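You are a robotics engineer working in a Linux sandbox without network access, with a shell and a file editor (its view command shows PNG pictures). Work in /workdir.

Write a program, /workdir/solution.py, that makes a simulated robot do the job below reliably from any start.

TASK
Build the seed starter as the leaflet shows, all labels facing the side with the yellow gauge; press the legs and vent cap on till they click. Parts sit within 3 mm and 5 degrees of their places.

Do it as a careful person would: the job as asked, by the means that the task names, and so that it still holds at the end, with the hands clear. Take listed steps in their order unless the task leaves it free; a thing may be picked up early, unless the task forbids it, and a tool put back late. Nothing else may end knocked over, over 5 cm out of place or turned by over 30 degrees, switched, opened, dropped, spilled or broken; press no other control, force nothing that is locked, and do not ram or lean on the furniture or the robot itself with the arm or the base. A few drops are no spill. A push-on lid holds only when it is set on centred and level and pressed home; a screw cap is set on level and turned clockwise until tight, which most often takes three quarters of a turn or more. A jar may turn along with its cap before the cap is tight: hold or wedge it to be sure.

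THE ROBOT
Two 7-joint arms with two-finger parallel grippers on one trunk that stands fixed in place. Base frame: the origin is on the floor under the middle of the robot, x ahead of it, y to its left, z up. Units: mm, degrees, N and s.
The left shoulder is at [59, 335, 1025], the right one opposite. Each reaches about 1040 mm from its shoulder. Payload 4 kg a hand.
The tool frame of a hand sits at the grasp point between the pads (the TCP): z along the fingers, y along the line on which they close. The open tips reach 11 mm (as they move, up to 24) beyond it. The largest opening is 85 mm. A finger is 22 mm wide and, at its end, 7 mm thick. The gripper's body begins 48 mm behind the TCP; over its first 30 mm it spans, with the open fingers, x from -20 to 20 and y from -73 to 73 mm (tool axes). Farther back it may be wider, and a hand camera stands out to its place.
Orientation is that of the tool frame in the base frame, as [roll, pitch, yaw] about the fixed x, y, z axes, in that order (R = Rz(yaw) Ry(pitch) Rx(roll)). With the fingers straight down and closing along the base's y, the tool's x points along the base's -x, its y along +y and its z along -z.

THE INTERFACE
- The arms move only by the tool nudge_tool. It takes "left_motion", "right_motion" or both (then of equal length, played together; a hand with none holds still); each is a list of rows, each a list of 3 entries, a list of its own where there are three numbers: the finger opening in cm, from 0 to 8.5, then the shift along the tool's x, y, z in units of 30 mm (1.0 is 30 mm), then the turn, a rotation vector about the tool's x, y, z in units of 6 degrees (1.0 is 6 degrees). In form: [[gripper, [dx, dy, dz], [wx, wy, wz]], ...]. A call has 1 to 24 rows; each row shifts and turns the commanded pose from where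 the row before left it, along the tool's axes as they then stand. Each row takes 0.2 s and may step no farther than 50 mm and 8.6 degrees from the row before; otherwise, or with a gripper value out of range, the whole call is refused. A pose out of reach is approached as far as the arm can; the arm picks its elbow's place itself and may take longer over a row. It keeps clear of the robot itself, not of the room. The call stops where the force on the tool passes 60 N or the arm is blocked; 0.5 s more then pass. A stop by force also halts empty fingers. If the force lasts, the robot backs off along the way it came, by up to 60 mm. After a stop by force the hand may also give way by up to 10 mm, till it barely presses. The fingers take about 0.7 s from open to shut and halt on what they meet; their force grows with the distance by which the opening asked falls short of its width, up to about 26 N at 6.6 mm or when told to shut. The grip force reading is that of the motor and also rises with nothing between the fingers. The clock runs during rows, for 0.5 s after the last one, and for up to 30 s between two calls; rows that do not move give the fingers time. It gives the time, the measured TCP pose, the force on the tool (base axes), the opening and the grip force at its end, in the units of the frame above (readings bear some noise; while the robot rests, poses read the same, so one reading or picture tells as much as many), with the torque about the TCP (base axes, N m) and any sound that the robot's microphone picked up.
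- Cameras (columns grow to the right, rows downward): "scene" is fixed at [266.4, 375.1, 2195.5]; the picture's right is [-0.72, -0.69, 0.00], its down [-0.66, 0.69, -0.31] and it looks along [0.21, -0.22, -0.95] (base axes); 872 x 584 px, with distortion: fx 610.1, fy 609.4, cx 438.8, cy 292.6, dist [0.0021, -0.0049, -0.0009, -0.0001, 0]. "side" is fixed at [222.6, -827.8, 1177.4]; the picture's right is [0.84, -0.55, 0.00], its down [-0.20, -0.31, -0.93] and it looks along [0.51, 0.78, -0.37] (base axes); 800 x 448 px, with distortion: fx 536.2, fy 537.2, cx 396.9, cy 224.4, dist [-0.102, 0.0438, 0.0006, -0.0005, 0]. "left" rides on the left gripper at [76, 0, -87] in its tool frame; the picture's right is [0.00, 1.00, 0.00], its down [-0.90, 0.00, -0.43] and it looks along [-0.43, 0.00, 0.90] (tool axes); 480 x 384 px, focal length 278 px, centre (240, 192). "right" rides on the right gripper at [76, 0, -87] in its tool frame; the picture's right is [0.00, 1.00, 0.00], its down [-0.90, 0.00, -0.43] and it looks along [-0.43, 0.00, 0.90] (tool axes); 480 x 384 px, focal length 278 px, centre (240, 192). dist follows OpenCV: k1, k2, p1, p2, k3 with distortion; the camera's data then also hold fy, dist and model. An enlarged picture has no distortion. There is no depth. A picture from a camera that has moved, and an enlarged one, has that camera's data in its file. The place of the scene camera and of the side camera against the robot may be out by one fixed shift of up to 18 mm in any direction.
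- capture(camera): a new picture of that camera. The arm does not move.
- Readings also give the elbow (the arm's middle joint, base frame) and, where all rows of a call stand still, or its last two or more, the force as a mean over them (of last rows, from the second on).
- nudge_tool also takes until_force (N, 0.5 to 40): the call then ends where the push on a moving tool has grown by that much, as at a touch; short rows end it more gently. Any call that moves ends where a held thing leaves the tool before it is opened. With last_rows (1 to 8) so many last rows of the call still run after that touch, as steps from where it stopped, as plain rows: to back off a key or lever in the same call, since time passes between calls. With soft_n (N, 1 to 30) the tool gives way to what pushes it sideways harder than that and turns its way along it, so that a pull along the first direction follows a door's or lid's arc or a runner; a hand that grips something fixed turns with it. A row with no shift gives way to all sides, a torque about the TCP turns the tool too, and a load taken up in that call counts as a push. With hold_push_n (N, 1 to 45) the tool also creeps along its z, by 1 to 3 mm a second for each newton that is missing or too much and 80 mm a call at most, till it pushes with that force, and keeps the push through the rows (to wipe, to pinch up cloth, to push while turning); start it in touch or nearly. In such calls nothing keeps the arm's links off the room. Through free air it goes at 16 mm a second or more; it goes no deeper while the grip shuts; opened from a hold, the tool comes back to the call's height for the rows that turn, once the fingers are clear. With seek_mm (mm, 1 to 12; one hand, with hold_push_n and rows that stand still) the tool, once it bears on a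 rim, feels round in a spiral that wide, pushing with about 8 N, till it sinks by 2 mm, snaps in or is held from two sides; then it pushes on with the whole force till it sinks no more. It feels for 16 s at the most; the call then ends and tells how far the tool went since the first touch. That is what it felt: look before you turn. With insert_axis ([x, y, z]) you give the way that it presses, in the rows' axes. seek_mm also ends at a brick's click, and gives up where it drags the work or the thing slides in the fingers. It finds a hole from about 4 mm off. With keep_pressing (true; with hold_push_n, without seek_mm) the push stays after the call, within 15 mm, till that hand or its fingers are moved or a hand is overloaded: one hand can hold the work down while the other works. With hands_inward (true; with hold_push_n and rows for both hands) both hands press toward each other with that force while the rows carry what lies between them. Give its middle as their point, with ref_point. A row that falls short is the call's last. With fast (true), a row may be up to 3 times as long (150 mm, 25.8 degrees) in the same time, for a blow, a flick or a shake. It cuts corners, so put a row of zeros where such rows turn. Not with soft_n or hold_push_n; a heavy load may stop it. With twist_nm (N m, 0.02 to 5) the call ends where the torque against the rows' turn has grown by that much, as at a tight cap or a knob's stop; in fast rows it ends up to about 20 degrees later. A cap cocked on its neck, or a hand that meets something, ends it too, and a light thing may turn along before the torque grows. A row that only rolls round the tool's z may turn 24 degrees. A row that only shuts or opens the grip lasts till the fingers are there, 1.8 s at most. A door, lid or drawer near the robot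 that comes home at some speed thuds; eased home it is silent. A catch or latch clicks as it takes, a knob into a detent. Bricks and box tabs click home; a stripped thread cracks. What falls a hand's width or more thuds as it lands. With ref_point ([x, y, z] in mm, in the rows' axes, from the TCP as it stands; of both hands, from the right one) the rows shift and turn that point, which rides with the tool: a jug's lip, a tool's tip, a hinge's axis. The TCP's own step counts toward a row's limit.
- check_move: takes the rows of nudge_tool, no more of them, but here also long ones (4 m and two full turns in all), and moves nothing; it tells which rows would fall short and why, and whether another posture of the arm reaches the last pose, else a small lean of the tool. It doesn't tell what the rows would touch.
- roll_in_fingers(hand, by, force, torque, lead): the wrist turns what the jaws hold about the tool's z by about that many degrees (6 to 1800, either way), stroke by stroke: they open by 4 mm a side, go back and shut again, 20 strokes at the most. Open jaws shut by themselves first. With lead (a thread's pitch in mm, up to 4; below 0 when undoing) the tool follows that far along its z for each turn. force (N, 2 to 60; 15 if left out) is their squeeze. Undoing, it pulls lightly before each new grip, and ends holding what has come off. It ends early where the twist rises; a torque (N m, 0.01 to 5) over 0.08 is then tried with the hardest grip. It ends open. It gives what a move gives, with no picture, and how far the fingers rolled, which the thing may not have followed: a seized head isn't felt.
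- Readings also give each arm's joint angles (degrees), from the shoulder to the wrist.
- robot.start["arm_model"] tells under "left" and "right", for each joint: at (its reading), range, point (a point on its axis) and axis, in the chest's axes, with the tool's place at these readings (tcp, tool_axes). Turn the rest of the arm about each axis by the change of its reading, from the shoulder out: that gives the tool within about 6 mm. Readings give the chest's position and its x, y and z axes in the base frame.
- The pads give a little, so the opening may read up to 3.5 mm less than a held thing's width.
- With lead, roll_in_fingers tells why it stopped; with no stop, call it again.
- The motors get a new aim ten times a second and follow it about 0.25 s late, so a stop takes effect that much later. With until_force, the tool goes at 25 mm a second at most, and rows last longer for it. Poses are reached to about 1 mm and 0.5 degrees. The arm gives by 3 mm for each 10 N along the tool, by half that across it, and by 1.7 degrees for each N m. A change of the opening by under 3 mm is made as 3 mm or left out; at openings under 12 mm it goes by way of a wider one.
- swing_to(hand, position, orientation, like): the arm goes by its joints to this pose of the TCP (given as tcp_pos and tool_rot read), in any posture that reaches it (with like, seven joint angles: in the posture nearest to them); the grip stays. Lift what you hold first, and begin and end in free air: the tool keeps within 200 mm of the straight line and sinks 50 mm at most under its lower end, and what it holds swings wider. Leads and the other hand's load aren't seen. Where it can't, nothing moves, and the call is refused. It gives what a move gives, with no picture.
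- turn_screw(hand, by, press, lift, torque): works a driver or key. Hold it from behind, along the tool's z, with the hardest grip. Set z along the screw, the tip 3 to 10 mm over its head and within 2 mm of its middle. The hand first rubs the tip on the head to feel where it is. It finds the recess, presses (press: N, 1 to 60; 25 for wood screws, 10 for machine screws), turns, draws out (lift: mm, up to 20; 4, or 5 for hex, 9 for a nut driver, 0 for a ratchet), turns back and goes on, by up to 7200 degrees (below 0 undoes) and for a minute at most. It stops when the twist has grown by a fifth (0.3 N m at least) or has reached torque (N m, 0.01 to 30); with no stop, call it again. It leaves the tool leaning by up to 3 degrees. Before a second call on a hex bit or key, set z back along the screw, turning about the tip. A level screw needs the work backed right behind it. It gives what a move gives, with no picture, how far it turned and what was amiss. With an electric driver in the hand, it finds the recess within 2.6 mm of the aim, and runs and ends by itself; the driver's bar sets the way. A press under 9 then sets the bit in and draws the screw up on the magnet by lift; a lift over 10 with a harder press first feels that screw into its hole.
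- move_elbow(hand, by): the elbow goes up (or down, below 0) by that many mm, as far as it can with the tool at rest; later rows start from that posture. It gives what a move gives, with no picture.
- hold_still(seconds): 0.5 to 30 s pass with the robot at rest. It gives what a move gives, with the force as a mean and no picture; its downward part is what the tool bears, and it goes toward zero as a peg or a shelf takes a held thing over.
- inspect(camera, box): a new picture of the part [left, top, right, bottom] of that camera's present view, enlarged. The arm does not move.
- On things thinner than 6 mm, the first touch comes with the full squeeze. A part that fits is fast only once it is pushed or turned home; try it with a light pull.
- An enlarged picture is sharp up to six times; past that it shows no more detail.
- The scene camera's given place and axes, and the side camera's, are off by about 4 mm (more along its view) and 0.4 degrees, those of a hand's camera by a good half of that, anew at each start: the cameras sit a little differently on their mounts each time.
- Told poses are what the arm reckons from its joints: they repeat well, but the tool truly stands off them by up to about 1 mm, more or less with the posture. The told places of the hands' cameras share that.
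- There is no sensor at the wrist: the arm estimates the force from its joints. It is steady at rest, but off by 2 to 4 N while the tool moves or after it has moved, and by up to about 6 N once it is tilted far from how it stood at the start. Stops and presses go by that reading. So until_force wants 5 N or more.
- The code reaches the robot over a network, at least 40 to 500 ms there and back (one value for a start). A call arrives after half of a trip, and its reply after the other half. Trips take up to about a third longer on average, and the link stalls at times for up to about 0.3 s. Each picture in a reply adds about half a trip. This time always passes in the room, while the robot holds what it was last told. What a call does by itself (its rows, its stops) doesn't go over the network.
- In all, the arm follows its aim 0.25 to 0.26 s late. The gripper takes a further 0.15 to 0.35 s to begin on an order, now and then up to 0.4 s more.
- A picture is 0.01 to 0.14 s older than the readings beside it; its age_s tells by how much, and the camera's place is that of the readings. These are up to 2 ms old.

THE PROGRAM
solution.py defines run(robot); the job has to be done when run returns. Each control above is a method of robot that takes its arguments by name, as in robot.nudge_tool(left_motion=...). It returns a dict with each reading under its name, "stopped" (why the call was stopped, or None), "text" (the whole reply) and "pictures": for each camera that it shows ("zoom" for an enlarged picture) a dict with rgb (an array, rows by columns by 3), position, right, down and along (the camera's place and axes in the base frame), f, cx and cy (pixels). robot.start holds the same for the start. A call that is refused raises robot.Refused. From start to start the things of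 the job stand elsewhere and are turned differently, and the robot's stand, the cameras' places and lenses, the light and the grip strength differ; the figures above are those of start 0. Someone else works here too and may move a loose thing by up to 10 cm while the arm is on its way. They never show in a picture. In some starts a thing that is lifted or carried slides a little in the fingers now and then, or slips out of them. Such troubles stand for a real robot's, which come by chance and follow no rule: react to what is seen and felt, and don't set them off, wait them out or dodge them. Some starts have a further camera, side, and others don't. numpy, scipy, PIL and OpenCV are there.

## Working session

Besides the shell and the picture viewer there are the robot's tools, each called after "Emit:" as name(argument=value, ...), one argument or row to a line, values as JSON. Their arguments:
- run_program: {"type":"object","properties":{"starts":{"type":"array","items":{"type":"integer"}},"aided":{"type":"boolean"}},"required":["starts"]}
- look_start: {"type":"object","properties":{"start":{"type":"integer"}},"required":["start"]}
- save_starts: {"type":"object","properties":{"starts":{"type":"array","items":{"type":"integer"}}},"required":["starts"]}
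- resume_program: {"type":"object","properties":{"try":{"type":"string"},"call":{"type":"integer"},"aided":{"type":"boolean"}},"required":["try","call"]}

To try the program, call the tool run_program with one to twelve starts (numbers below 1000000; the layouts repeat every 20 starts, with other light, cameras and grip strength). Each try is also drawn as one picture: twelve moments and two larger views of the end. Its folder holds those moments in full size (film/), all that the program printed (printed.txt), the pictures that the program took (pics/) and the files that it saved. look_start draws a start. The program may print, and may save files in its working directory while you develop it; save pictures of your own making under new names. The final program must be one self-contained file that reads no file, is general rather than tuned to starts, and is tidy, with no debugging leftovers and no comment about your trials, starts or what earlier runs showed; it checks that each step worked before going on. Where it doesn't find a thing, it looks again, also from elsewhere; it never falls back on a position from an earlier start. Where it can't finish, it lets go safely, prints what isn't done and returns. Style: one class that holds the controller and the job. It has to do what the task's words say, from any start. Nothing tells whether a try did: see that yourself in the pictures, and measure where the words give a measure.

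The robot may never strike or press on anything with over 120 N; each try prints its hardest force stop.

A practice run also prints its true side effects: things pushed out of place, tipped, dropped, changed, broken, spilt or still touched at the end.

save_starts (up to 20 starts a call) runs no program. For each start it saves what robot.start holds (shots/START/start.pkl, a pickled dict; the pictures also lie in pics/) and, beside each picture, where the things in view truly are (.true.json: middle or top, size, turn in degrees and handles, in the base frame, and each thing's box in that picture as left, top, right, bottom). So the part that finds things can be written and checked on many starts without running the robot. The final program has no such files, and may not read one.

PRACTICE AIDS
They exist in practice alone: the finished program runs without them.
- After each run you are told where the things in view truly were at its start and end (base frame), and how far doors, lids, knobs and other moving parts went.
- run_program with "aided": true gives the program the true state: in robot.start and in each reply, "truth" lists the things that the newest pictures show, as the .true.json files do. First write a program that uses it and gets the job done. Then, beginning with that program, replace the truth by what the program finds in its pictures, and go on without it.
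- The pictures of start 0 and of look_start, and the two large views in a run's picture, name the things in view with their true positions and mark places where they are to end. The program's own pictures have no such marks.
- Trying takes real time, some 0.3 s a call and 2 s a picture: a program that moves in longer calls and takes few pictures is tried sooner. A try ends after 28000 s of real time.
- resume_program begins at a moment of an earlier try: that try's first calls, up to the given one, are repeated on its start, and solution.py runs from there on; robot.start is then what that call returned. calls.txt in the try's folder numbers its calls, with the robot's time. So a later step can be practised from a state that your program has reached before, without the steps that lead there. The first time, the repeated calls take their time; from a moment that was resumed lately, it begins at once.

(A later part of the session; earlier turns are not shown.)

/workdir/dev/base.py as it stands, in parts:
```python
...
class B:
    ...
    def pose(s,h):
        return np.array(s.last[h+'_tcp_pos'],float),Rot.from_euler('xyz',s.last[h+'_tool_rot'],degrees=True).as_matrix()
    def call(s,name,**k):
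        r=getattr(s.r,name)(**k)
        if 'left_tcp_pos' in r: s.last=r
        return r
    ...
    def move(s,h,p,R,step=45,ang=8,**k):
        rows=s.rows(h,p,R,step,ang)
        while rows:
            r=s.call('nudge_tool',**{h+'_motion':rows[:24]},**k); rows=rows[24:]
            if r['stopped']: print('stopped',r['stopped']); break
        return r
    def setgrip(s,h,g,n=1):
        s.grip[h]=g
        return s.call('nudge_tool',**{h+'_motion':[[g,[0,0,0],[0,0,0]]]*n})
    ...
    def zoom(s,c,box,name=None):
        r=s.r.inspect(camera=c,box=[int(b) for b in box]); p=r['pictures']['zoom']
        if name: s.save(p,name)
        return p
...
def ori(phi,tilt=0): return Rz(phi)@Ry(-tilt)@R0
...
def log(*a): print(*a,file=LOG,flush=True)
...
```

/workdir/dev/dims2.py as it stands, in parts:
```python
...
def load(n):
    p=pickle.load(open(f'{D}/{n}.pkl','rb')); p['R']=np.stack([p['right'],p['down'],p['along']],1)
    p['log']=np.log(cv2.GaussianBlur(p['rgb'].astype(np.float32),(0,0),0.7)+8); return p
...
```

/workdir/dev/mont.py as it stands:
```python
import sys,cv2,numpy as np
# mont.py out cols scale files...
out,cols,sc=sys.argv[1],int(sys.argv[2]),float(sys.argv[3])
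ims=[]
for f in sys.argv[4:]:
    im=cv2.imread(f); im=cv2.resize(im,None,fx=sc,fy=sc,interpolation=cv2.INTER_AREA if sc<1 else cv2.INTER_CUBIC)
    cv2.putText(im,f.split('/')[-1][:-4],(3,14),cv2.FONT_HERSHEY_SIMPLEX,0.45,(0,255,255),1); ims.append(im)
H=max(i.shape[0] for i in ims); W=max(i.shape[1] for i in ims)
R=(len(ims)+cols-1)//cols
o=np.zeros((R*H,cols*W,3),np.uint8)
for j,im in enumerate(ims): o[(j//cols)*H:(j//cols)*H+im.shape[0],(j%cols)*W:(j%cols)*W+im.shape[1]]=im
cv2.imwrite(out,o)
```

View /workdir/pics/a.png

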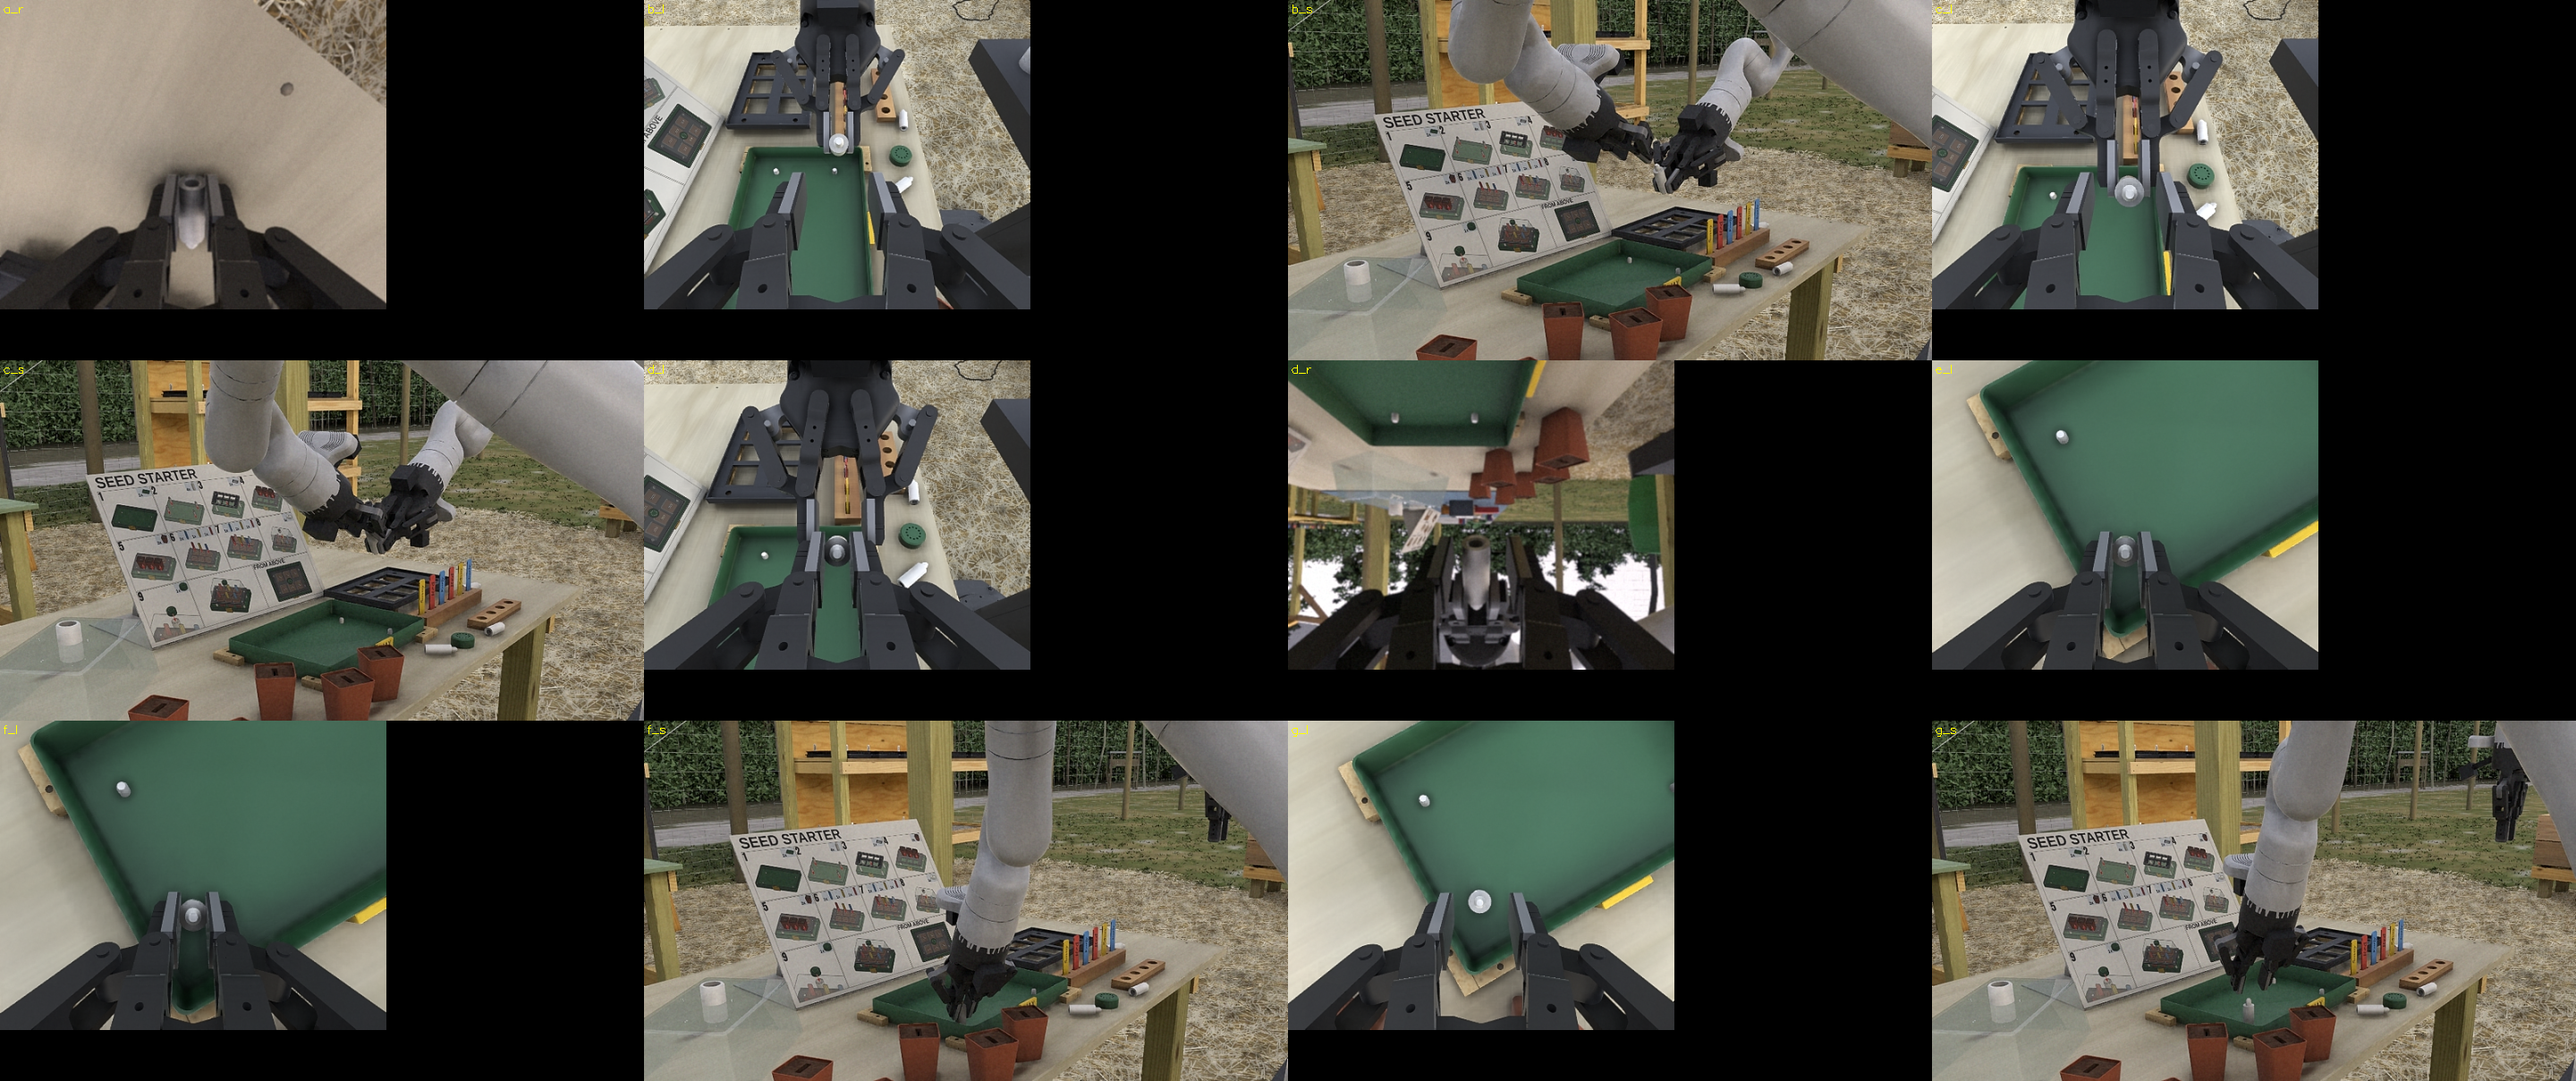

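```bash
cd /workdir && cat runs/009_start6/calls.txt | sed -n 26,50p; cp dev/base.py solution.py && cat >> solution.py <<'EOF'
import re
def run(robot):
    b=B(robot); b.grip['left']=0
    def show(tag,r):
        extra=[l for l in r['text'].split('\n') if not re.match('(left_|right_|chest|time_s)',l)]
        log(tag,r['time_s'],r['left_tcp_pos'],r['left_tool_rot'],r['left_ft_force'],r['left_grip_width'],r['stopped'],extra,[k for k in r if not re.match('(left_|right_|chest|time_s|text|stopped|pictures)',k)])
    R=ori(-30,30); peg=np.array([563.9,172.3,743.]); T=peg+[0,0,36]+(10-24.7)*R[:,2]
    show('still',b.call('hold_still',seconds=0.5))
    b.zoom('left',[190,180,290,260],'z0')
    show('touch',b.move('left',T+[0,0,-4],R,step=1.5,until_force=6))
    show('still',b.call('hold_still',seconds=0.5))
    ax=list(R.T@[0,0,-1])
    for f in(10,15,20,25,30):
        try: show(f'push{f}',b.call('nudge_tool',left_motion=[[0,[0,0,0],[0,0,0]]]*6,hold_push_n=f,insert_axis=ax))
        except Exception as e: log('REF',e)
    b.zoom('left',[190,180,290,260],'z1')
    show('open',b.setgrip('left',3.2)); b.zoom('left',[190,180,290,260],'z2')
    p,_=b.pose('left'); show('up',b.move('left',p+[0,0,40],R)); log(p+[0,0,40])
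    b.zoom('left',[190,180,290,260],'z3')
EOF
```

```text
26 38.3 s capture
27 38.4 s capture
28 39.4 s nudge_tool
29 42.7 s nudge_tool
30 45.3 s nudge_tool
31 46.3 s nudge_tool
32 46.3 s inspect
33 46.4 s capture
34 46.5 s capture
35 47.7 s nudge_tool
36 48.7 s nudge_tool
37 49.7 s nudge_tool
38 50.6 s nudge_tool
39 52.0 s nudge_tool
40 53.5 s nudge_tool
41 55.3 s nudge_tool
42 57.0 s nudge_tool
43 57.1 s inspect
44 57.2 s capture
45 57.2 s capture
46 59.5 s nudge_tool
47 60.7 s nudge_tool
48 60.7 s inspect
49 60.8 s capture
50 60.9 s capture
```

Emit:
resume_program(
  try="009_start6",
  call=31,
)

```text
start 6: the program ran to its end; ended at 63 s after 14 calls; force stops 0; side effects: none; picture: runs/010_start6/film.png
truly, at the start (base frame, mm): pot deck middle [692.0, -242.0, 760.0], turned -90.0 degrees; sown pot middle [482.0, 594.0, 770.0], turned 158.0 degrees; sown pot middle [449.0, 463.0, 770.0], turned 79.0 degrees; sown pot middle [437.0, 282.0, 770.0], turned -25.0 degrees; sown pot middle [523.0, 316.0, 770.0], turned -46.0 degrees; sown pot middle [558.0, 470.0, 770.0], turned 107.0 degrees; sown pot middle [451.0, 184.0, 770.0], turned 145.0 degrees; red pot label middle [546.0, -217.0, 786.0], turned -90.0 degrees; yellow pot label middle [546.0, -103.0, 786.0], turned -90.0 degrees; blue pot label middle [546.0, -179.0, 786.0], turned -90.0 degrees; red pot label middle [546.0, -141.0, 786.0], turned -90.0 degrees; yellow pot label middle [546.0, -255.0, 786.0], turned -90.0 degrees; blue pot label middle [547.0, -293.0, 786.0], turned -90.0 degrees; humidity dome middle [762.0, 440.0, 794.0], turned -59.0 degrees; deck leg middle [684.0, -442.0, 748.0], turned 122.0 degrees; deck leg middle [427.0, -152.0, 748.0], turned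 -98.0 degrees
truly, at the end (base frame, mm): pot deck middle [692.0, -242.0, 760.0], turned -90.0 degrees; sown pot middle [482.0, 594.0, 770.0], turned 158.0 degrees; sown pot middle [449.0, 463.0, 770.0], turned 79.0 degrees; sown pot middle [437.0, 282.0, 770.0], turned -25.0 degrees; sown pot middle [523.0, 316.0, 770.0], turned -46.0 degrees; sown pot middle [558.0, 470.0, 770.0], turned 107.0 degrees; sown pot middle [451.0, 184.0, 770.0], turned 145.0 degrees; red pot label middle [546.0, -217.0, 786.0], turned -90.0 degrees; yellow pot label middle [546.0, -103.0, 786.0], turned -90.0 degrees; blue pot label middle [546.0, -179.0, 786.0], turned -90.0 degrees; red pot label middle [546.0, -141.0, 786.0], turned -90.0 degrees; yellow pot label middle [546.0, -255.0, 786.0], turned -90.0 degrees; blue pot label middle [547.0, -293.0, 786.0], turned -90.0 degrees; humidity dome middle [762.0, 440.0, 794.0], turned -59.0 degrees; deck leg middle [566.0, 171.0, 769.0], turned -29.0 degrees; deck leg middle [427.0, -152.0, 748.0], turned -98.0 degrees
stopped stopped in row 10 (left hand): the force on the tool changed by as much as was asked; the commanded pose now lies on the row's line, as far along as the tool got
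```

```bash
cd /workdir/runs/010_start6 && cat log.txt;  python ../../dev/mont.py ../../pics/a.png 4 1 z0.png z1.png z2.png z3.png
```

```text
still 47.3 [557.0, 175.8, 805.7] [180.0, -30.1, -30.1] [-0.5, -0.2, -0.3] 16.0 None [] []
touch 50.0 [557.3, 175.5, 796.6] [180.0, -30.1, -30.1] [-1.7, 0.0, 1.3] 16.0 stopped in row 10 (left hand): the force on the tool changed by as much as was asked; the commanded pose now lies on the row's line, as far along as the tool got ["left joints allow a turn about the tool's z of: [240.0, -290.0]", "stopped in row 10 (left hand): the force on the tool changed by as much as was asked; the commanded pose now lies on the row's line, as far along as the tool got"] ["left joints allow a turn about the tool's z of"]
still 51.0 [557.4, 175.4, 796.6] [180.0, -30.1, -30.1] [-1.6, 0.0, 1.2] 16.0 None [] []
push10 52.8 [557.6, 175.4, 796.3] [-179.9, -30.3, -30.1] [-4.0, 0.8, 10.0] 16.0 None ["left joints allow a turn about the tool's z of: [240.0, -310.0]"] ["left joints allow a turn about the tool's z of"]
push15 54.5 [558.2, 175.1, 796.2] [-179.8, -30.5, -30.2] [-5.8, 0.9, 15.2] 16.0 None ["left joints allow a turn about the tool's z of: [240.0, -310.0]"] ["left joints allow a turn about the tool's z of"]
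push20 56.2 [558.2, 175.3, 795.1] [-179.8, -30.8, -30.3] [-6.8, 1.3, 19.6] 16.0 None ["left joints allow a turn about the tool's z of: [240.0, -310.0]", 'heard: snap'] ["left joints allow a turn about the tool's z of", 'heard']
push25 58.0 [558.3, 175.3, 795.0] [-179.7, -31.0, -30.3] [-7.1, 1.2, 24.7] 16.0 None ["left joints allow a turn about the tool's z of: [240.0, -310.0]"] ["left joints allow a turn about the tool's z of"]
push30 59.7 [558.3, 175.2, 794.9] [-179.6, -31.2, -30.4] [-9.4, 1.8, 30.3] 16.0 None ["left joints allow a turn about the tool's z of: [250.0, -320.0]"] ["left joints allow a turn about the tool's z of"]
open 61.9 [558.3, 175.1, 795.0] [-179.6, -31.2, -30.4] [-1.1, -0.5, -0.3] 32.5 None ["left joints allow a turn about the tool's z of: [240.0, -290.0]"] ["left joints allow a turn about the tool's z of"]
up 62.9 [558.2, 175.4, 819.1] [179.5, -28.9, -29.7] [0.4, -0.7, 0.0] 32.5 None ["left joints allow a turn about the tool's z of: [330.0, -290.0]"] ["left joints allow a turn about the tool's z of"]
[558.3 175.1 835. ]
```

View /workdir/pics/a.png

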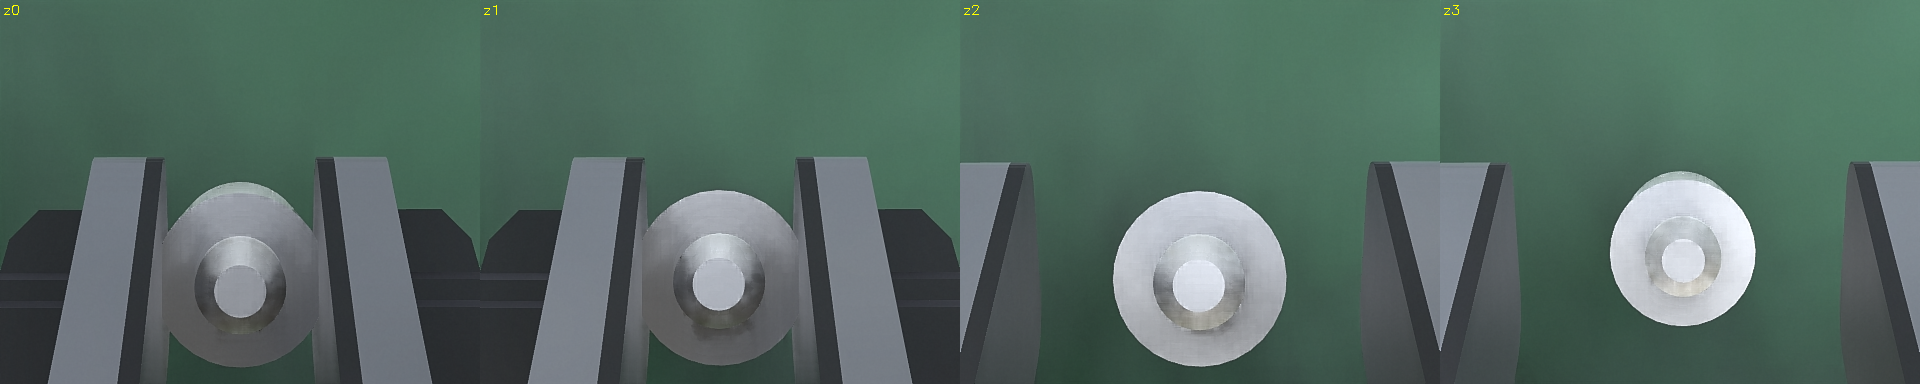

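```bash
cd /workdir
python - <<'EOF'
import pickle,glob,numpy as np
from scipy.spatial.transform import Rotation as Rot
np.set_printoptions(suppress=True,precision=2,linewidth=170)
A=np.array([-0.43,0,0.9028]); RC=np.stack([[0,1,0],np.cross(A,[0,1,0]),A],1)
for f in sorted(glob.glob('runs/006_start6/*.pkl'))+sorted(glob.glob('data/s[0-3]/t*.pkl')):
    p=pickle.load(open(f,'rb'))
    if 'tcp' not in p: continue
    t,R=p['tcp']; Rc=np.stack([p['right'],p['down'],p['along']],1)
    d=p['position']-t-R@[75.85,0,-87.2]; w=np.degrees(Rot.from_matrix(Rc@(R@RC).T).as_rotvec())
    print(f.split('/',1)[1][:-4].ljust(20),t,'phi %4.0f'%np.degrees(np.arctan2(R[1,0],R[0,0])),'base',d,w,'tool',R.T@d,R.T@w)
print(p['position'],p['along'],p['f'])
EOF
```

```text
006_start6/T0        [586.2  69.2 895. ] phi    0 base [-1.1  -0.25 -0.74] [-0.1   0.01  0.03] tool [-1.31  0.25  0.21] [-0.08 -0.01 -0.07]
006_start6/T1        [614.   39.7 894.1] phi   90 base [-0.86 -0.58 -0.53] [-0.02 -0.    0.06] tool [-0.75 -0.85  0.23] [ 0.03 -0.02 -0.05]
006_start6/T2        [613.7  90.3 804.1] phi   90 base [-0.6 -0.2 -0.8] [-0.06  0.03  0.06] tool [-0.52 -0.6   0.63] [ 0.05 -0.06 -0.04]
006_start6/T3        [614.3  -9.4 802.9] phi   90 base [-1.  -0.3 -0.6] [-0.06  0.02  0.07] tool [-0.53 -1.    0.41] [ 0.05 -0.06 -0.05]
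006_start6/T4        [592.2  49.4 873.8] phi   45 base [-0.78 -0.24 -0.34] [-0.11  0.03  0.01] tool [-0.8  -0.38  0.  ] [-0.05 -0.1  -0.04]
006_start6/T5        [614.   38.  884.1] phi  -90 base [-0.62  0.04 -0.46] [-0.04  0.03 -0.  ] tool [-0.04  0.62  0.46] [-0.03  0.04  0.  ]
006_start6/T6        [614.9 101.2 884.3] phi   90 base [-0.85 -0.4  -0.63] [-0.03 -0.01  0.01] tool [-0.4  -0.85  0.63] [-0.01 -0.03 -0.01]
006_start6/T7        [593.6  45.6 882.4] phi -130 base [-0.83  0.13 -0.73] [-0.06  0.01  0.02] tool [0.43 0.72 0.73] [ 0.03  0.05 -0.02]
006_start6/T8        [609.6  75.4 887.4] phi  130 base [-0.76 -0.35 -0.84] [-0.03 -0.01 -0.02] tool [ 0.07 -0.8   0.87] [ 0.01 -0.03  0.02]
006_start6/T9        [559.7  16.5 865.8] phi   45 base [-0.84 -0.34 -0.76] [-0.05  0.06  0.01] tool [-1.13 -0.35 -0.05] [ 0.01 -0.08 -0.01]
006_start6/cap0      [450.5 -35.8 838.4] phi  -60 base [-0.55  1.25  0.76] [-0.    0.    0.06] tool [-0.91 -0.15 -1.26] [ 0.02  0.   -0.06]
006_start6/cap1      [446.   46.5 852.5] phi  -80 base [-0.44  1.31  0.44] [0.   0.03 0.04] tool [-0.3   0.2  -1.41] [ 0.02 -0.01 -0.04]
006_start6/chim0     [731.4 439.9 917.5] phi    0 base [-0.29  1.24  0.51] [-0.06  0.06  0.02] tool [-0.04 -1.24 -0.59] [-0.05 -0.06 -0.04]
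006_start6/chim1     [668.6 439.7 901.7] phi   -1 base [-0.32  1.7   0.61] [-0.07 -0.03 -0.06] tool [ 0.41 -1.7  -0.55] [-0.09  0.03 -0.04]
006_start6/deck0     [ 662.4 -241.2  909.1] phi    0 base [-0.8  -0.27 -0.64] [-0.07 -0.    0.05] tool [-0.99  0.26  0.24] [-0.04  0.   -0.07]
006_start6/deck1     [ 692.  -230.9  921.3] phi   90 base [-0.85 -0.14 -0.86] [-0.1  -0.03  0.02] tool [-0.29 -0.85  0.82] [-0.02 -0.1  -0.03]
006_start6/deck2     [ 692.1 -282.7  917. ] phi  -90 base [-0.87 -0.15 -1.  ] [0.01 0.   0.02] tool [0.15 0.87 1.  ] [-0.   -0.01 -0.02]
006_start6/deck3     [ 557.6 -241.7  935.2] phi    0 base [-0.88 -0.26 -0.6 ] [-0.05 -0.   -0.04] tool [-1.    0.26 -0.38] [-0.06  0.   -0.02]
006_start6/dome0     [ 733.3  441.5 1018.8] phi   -0 base [-0.59  1.4   0.97] [-0.08  0.07  0.06] tool [-0.12 -1.39 -1.14] [-0.05 -0.07 -0.08]
006_start6/dome1     [ 737.7  481.9 1015.5] phi  -60 base [-0.38  1.37  0.86] [-0.01  0.03  0.04] tool [-0.76 -0.36 -1.43] [-0.   -0.   -0.05]
006_start6/dome2     [ 608.1  351.8 1003.3] phi   30 base [-0.19  1.42  0.88] [-0.08  0.07  0.05] tool [ 1.04 -1.32  0.02] [ 0.02 -0.1  -0.06]
006_start6/dome3     [ 766.7  459.  1019. ] phi   59 base [-0.64  1.22  0.75] [-0.02 -0.02  0.04] tool [ 0.86 -1.17 -0.6 ] [-0.02 -0.01 -0.05]
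006_start6/label0    [ 503.3 -263.9  860.2] phi  -18 base [-0.66 -0.52 -0.65] [-0.04  0.01  0.05] tool [-0.8   0.7  -0.07] [ 0.01  0.   -0.06]
006_start6/label1    [ 515.6 -216.8  879.5] phi   -0 base [-0.58 -0.27 -0.87] [-0.08  0.04  0.01] tool [-0.89  0.28  0.55] [-0.07 -0.04 -0.05]
006_start6/label2    [ 512.8 -189.3  904.7] phi  140 base [-0.68 -0.33 -0.75] [-0.09 -0.04  0.02] tool [ 0.44 -0.7   0.68] [ 0.04 -0.09 -0.03]
006_start6/leg0      [ 652.2 -442.2  816.5] phi   -0 base [-0.88 -0.19 -0.87] [-0.01  0.01  0.08] tool [-1.16  0.19  0.42] [ 0.02 -0.01 -0.08]
006_start6/leg1      [ 684.6 -440.1  823.8] phi   90 base [-0.77 -0.6  -0.73] [-0.08  0.01 -0.02] tool [-0.6  -0.77  0.73] [ 0.01 -0.08  0.02]
006_start6/leg2      [ 650.6 -385.5  816.1] phi  -60 base [-0.51 -0.3  -0.89] [-0.01  0.01  0.04] tool [-0.68  0.6   0.57] [ 0.01  0.01 -0.04]
006_start6/peg0      [533.3 -31.7 796.6] phi    0 base [-0.9  -0.32 -0.74] [-0.05  0.04  0.02] tool [-1.13  0.31  0.29] [-0.04 -0.04 -0.04]
006_start6/peg1      [584.1 -30.6 811.2] phi    0 base [-1.   -0.3  -0.42] [-0.03  0.   -0.03] tool [-0.79  0.3   0.74] [-0.02 -0.    0.04]
006_start6/peg2      [ 516.7 -111.8  828.1] phi   60 base [-0.87  0.1  -0.42] [-0.12  0.03 -0.02] tool [-0.54 -0.8  -0.09] [-0.04 -0.12 -0.01]
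006_start6/pot0      [527.2 471.6 867.9] phi    0 base [-0.58  1.28  0.53] [-0.02 -0.    0.04] tool [-0.3  -1.29 -0.72] [-0.    0.   -0.04]
006_start6/pot1      [557.9 479.7 874. ] phi   90 base [-0.11  0.95  1.04] [-0.03  0.   -0.  ] tool [ 0.96 -0.11 -1.03] [ 0.   -0.03  0.  ]
006_start6/pot2      [557.7 460.1 873.8] phi  -90 base [-0.59  1.19  0.5 ] [-0.01 -0.02 -0.01] tool [-1.19  0.58 -0.51] [0.02 0.01 0.01]
006_start6/pot3      [459.7 468.3 875.2] phi  -26 base [-0.22  1.4   0.6 ] [-0.04 -0.01  0.07] tool [ 0.02 -1.37 -0.71] [ 0.04  0.01 -0.07]
s0/top_left          [ 707.3  352.8 1066.7] phi   -0 base [-1.11  0.19  0.51] [ 0.01  0.03 -0.08] tool [-0.79 -0.18 -0.93] [-0.02 -0.04  0.07]
s0/top_right         [ 705.2 -309.  1069.1] phi   -0 base [ 0.29 -0.42 -1.25] [-0.15  0.09 -0.07] tool [-0.26  0.43  1.25] [-0.17 -0.08 -0.  ]
s0/tray_left         [697.8  44.8 910.4] phi  -50 base [-1.58  1.14  0.68] [-0.26 -0.14 -0.11] tool [-1.43  0.48 -1.41] [-0.1   0.29  0.07]
s0/tray_right        [697.   -1.8 905.5] phi   50 base [-0.58 -1.02 -0.35] [ 0.2  -0.15 -0.15] tool [-1.2   0.21 -0.16] [-0.04  0.25  0.14]
s1/top_left          [ 598.5  304.5 1068.3] phi   -0 base [-1.29 -0.1   0.67] [0.03 0.03 0.07] tool [-0.88  0.11 -1.15] [ 0.06 -0.03 -0.05]
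s1/top_right         [ 597.  -352.8 1070.8] phi    0 base [ 0.1  -0.61 -0.64] [0.03 0.06 0.06] tool [-0.18  0.6   0.63] [ 0.05 -0.06 -0.04]
s1/tray_left         [588.3   0.5 909.3] phi  -50 base [-1.42 -0.42  0.36] [ 0.    0.06 -0.03] tool [-0.39  1.36 -0.57] [-0.05 -0.04  0.01]
s1/tray_right        [587.6 -46.9 910.5] phi   50 base [-0.12 -0.95 -0.45] [-0.02 -0.04 -0.12] tool [-0.93  0.51  0.06] [-0.09  0.01  0.09]
s2/top_left          [ 467.3  434.4 1069.6] phi   -0 base [ 1.62 -0.23  0.57] [ 0.06 -0.01  0.06] tool [1.71 0.22 0.16] [ 0.09  0.01 -0.03]
s2/top_right         [ 465.1 -223.8 1070. ] phi   -0 base [ 0.1   0.91 -0.74] [-0.24  0.04 -0.05] tool [-0.22 -0.91  0.72] [-0.24 -0.04 -0.06]
s2/tray_left         [452.7 128.3 907.2] phi  -50 base [1.55 0.13 0.41] [0.01 0.07 0.  ] tool [ 0.98 -1.28  0.  ] [-0.04 -0.05 -0.02]
s2/tray_right        [458.1  82.5 905.3] phi   50 base [-0.33  0.68 -0.17] [ 0.05 -0.08 -0.02] tool [ 0.2  -0.69  0.28] [-0.03  0.08  0.01]
s3/top_left          [ 641.9  401.1 1071.2] phi    0 base [-1.31  0.08  0.09] [0.16 0.   0.03] tool [-1.15 -0.09 -0.65] [0.16 0.   0.04]
s3/top_right         [ 645.8 -258.3 1068.2] phi    0 base [ 0.41 -0.9  -0.59] [0.09 0.06 0.01] tool [0.12 0.9  0.7 ] [ 0.09 -0.06  0.03]
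s3/tray_left         [635.5  92.1 908.7] phi  -50 base [-0.27  1.49  1.77] [ 0.01 -0.11  0.21] tool [-0.45 -0.73 -2.16] [ 0.17  0.07 -0.15]
s3/tray_right        [634.7  44.4 911.1] phi   50 base [ 0.42 -0.3  -0.8 ] [-0.01  0.01  0.01] tool [-0.3   0.51  0.74] [ 0.01 -0.01 -0.01]
[ 655.3   68.3 1021.5] [-0. -0. -1.] 277.6
```

```bash
cd /workdir && ls runs/005_start6/*.png runs/006_start6/*.png | tr '\n' ' '; python dev/mont.py pics/a.png 4 1 runs/005_start6/G*.png runs/006_start6/deck*.png runs/006_start6/label*.png
```

```text
runs/005_start6/F0.png runs/005_start6/F1.6.png runs/005_start6/F2.6.png runs/005_start6/F5.0.png runs/005_start6/F8.5.png runs/005_start6/G0.png runs/005_start6/G1.6.png runs/005_start6/G2.6.png runs/005_start6/G5.0.png runs/005_start6/G8.5.png runs/005_start6/Gback.png runs/005_start6/Gside.png runs/005_start6/T0.png runs/005_start6/T1.png runs/005_start6/T2.png runs/005_start6/T3.png runs/005_start6/T4.png runs/005_start6/T5.png runs/005_start6/T6.png runs/005_start6/T7.png runs/005_start6/film.png runs/005_start6/scene.png runs/006_start6/T0.png runs/006_start6/T1.png runs/006_start6/T2.png runs/006_start6/T3.png runs/006_start6/T4.png runs/006_start6/T5.png runs/006_start6/T6.png runs/006_start6/T7.png runs/006_start6/T8.png runs/006_start6/T9.png runs/006_start6/cap0.png runs/006_start6/cap1.png runs/006_start6/chim0.png runs/006_start6/chim1.png runs/006_start6/deck0.png runs/006_start6/deck1.png runs/006_start6/deck2.png runs/006_start6/deck3.png runs/006_start6/dome0.png runs/006_start6/dome1.png runs/006_start6/dome2.png runs/006_start6/dome3.png runs/006_start6/film.png runs/006_start6/label0.png runs/006_start6/label1.png runs/006_start6/label2.png runs/006_start6/leg0.png runs/006_start6/leg1.png runs/006_start6/leg2.png runs/006_start6/peg0.png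 runs/006_start6/peg1.png runs/006_start6/peg2.png runs/006_start6/pot0.png runs/006_start6/pot1.png runs/006_start6/pot2.png runs/006_start6/pot3.png 
```

View /workdir/pics/a.png

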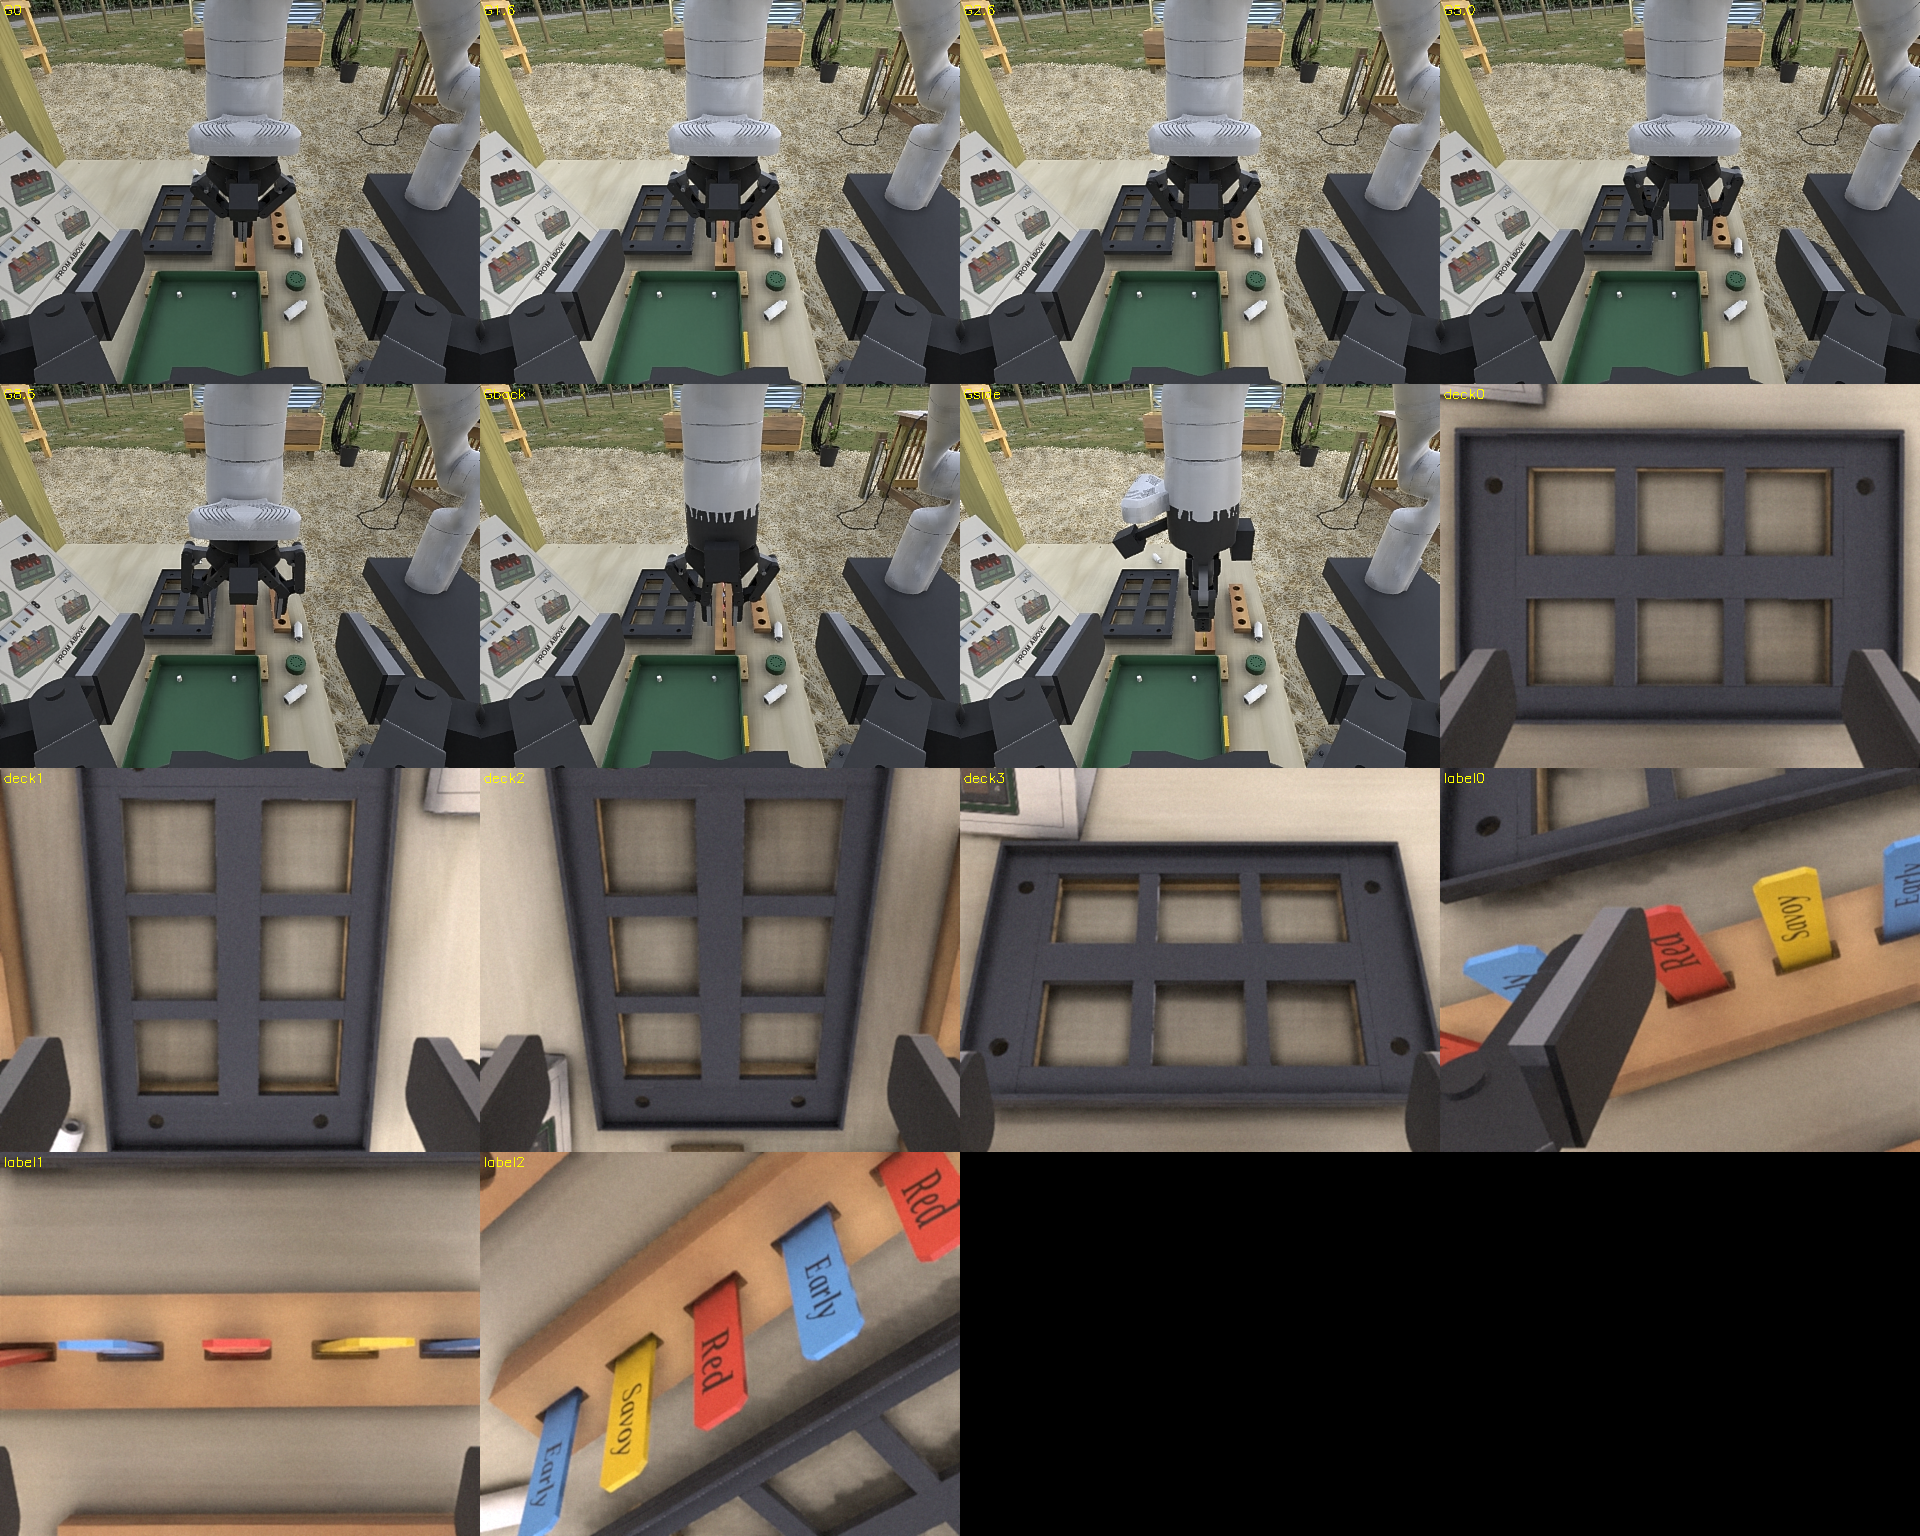

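```bash
mkdir -p /workdir/src && cd /workdir
cat > dev/gripview.py <<'EOF'
import pickle,numpy as np,cv2
np.set_printoptions(suppress=True,precision=2)
from scipy.spatial.transform import Rotation as Rot
ims=[]
for n in ['G0','G2.6','G5.0','G8.5','Gside']:
    p=pickle.load(open(f'runs/005_start6/{n}.pkl','rb')); print(n,[k for k in p if k!='rgb'])
EOF
python dev/gripview.py; sed -n '/^def run/,$p' runs/005_start6/solution.py
```

```text
G0 ['position', 'right', 'down', 'along', 'f', 'cx', 'cy', 'age_s', 'tcp']
G2.6 ['position', 'right', 'down', 'along', 'f', 'cx', 'cy', 'age_s', 'tcp']
G5.0 ['position', 'right', 'down', 'along', 'f', 'cx', 'cy', 'age_s', 'tcp']
G8.5 ['position', 'right', 'down', 'along', 'f', 'cx', 'cy', 'age_s', 'tcp']
Gside ['position', 'right', 'down', 'along', 'f', 'cx', 'cy', 'age_s', 'tcp']
def run(robot):
    b=B(robot)
    log(robot.start['text'])
    home(b)
    b.cap('scene','scene')
    h='right'
    C=np.array([610,60,745.])
    for i,(phi,t,d) in enumerate([(0,25,260),(90,25,260),(-90,25,260),(0,0,250),(-90,0,250),(90,0,250),(-130,0,250),(45,45,250)]):
        R=ori(phi,t); goto(b,h,viewpose(C,d,R),R)
        p=b.cap(h); p['tcp']=b.pose(h); b.save(p,f'T{i}')
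    p0,R=b.pose(h)
    R=ori(0); tgt=np.array([600,0,900.]); goto(b,h,tgt,R)
    for k in range(3):
        r=b.move(h,tgt,R); log('corr',r[h+'_tcp_pos'],r[h+'_tool_rot'])
    for k in range(6):
        r=b.call('nudge_tool',right_motion=[[8.5,[0.3/30*(1 if k<3 else -1),0,0],[0,0,0]]]); log('step',r[h+'_tcp_pos'],r[h+'_tool_rot'])
    # gripper shape seen by the left camera
    goto(b,h,[550,0,950],ori(90))
    R=ori(-90,80); goto(b,'left',viewpose([550,0,1010],330,R),R)
    for g in (8.5,5.0,2.6,1.6,0):
        r=b.setgrip(h,g); log(g,r['right_grip_width'],r['time_s'])
        p=b.cap('left'); p['tcp']=b.pose(h); b.save(p,f'G{g}')
        p=b.cap('right'); p['tcp']=b.pose(h); b.save(p,f'F{g}')
    b.setgrip(h,2.6)
    goto(b,h,[550,0,950],ori(0))
    p=b.cap('left'); p['tcp']=b.pose(h); b.save(p,f'Gside')
    goto(b,h,[550,0,950],ori(-90))
    p=b.cap('left'); p['tcp']=b.pose(h); b.save(p,f'Gback')
    log(robot.check_move(right_motion=[[2.6,[0,0,0],[0,0,10]],[2.6,[0,30,0],[0,0,0]]]))
```

```bash
cd /workdir && cat > dev/gripview.py <<'EOF'
import pickle,numpy as np,cv2
ims=[]
for n in ['G0','G2.6','G5.0','G8.5','Gside']:
    p=pickle.load(open(f'runs/005_start6/{n}.pkl','rb')); t,R=p['tcp']
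    a,z=np.meshgrid(np.arange(-90,90,.5),np.arange(-190,40,.5))
    P=np.dstack([a,0*a,z] if n=='Gside' else [0*a,a,z])@R.T+t
    d=P-p['position']; w=d@p['along']; u=p['cx']-.5+p['f']*(d@p['right'])/w; v=p['cy']-.5+p['f']*(d@p['down'])/w
    im=cv2.remap(p['rgb'],u.astype('f4'),v.astype('f4'),cv2.INTER_CUBIC)[:,:,::-1]
    im=((im/255.)**.6*255).astype(np.uint8).copy()
    for k in range(-80,90,20): cv2.line(im,(2*(k+90),0),(2*(k+90),460),(0,255,255),1); cv2.putText(im,str(k),(2*(k+90)+2,455),0,.35,(0,0,255))
    for k in range(-180,40,20): cv2.line(im,(0,2*(k+190)),(360,2*(k+190)),(0,255,255),1); cv2.putText(im,str(k),(2,2*(k+190)-2),0,.35,(0,0,255))
    ims.append(im)
cv2.imwrite('pics/a.png',np.hstack(ims))
EOF
python dev/gripview.py
```

```text
(no output)
```

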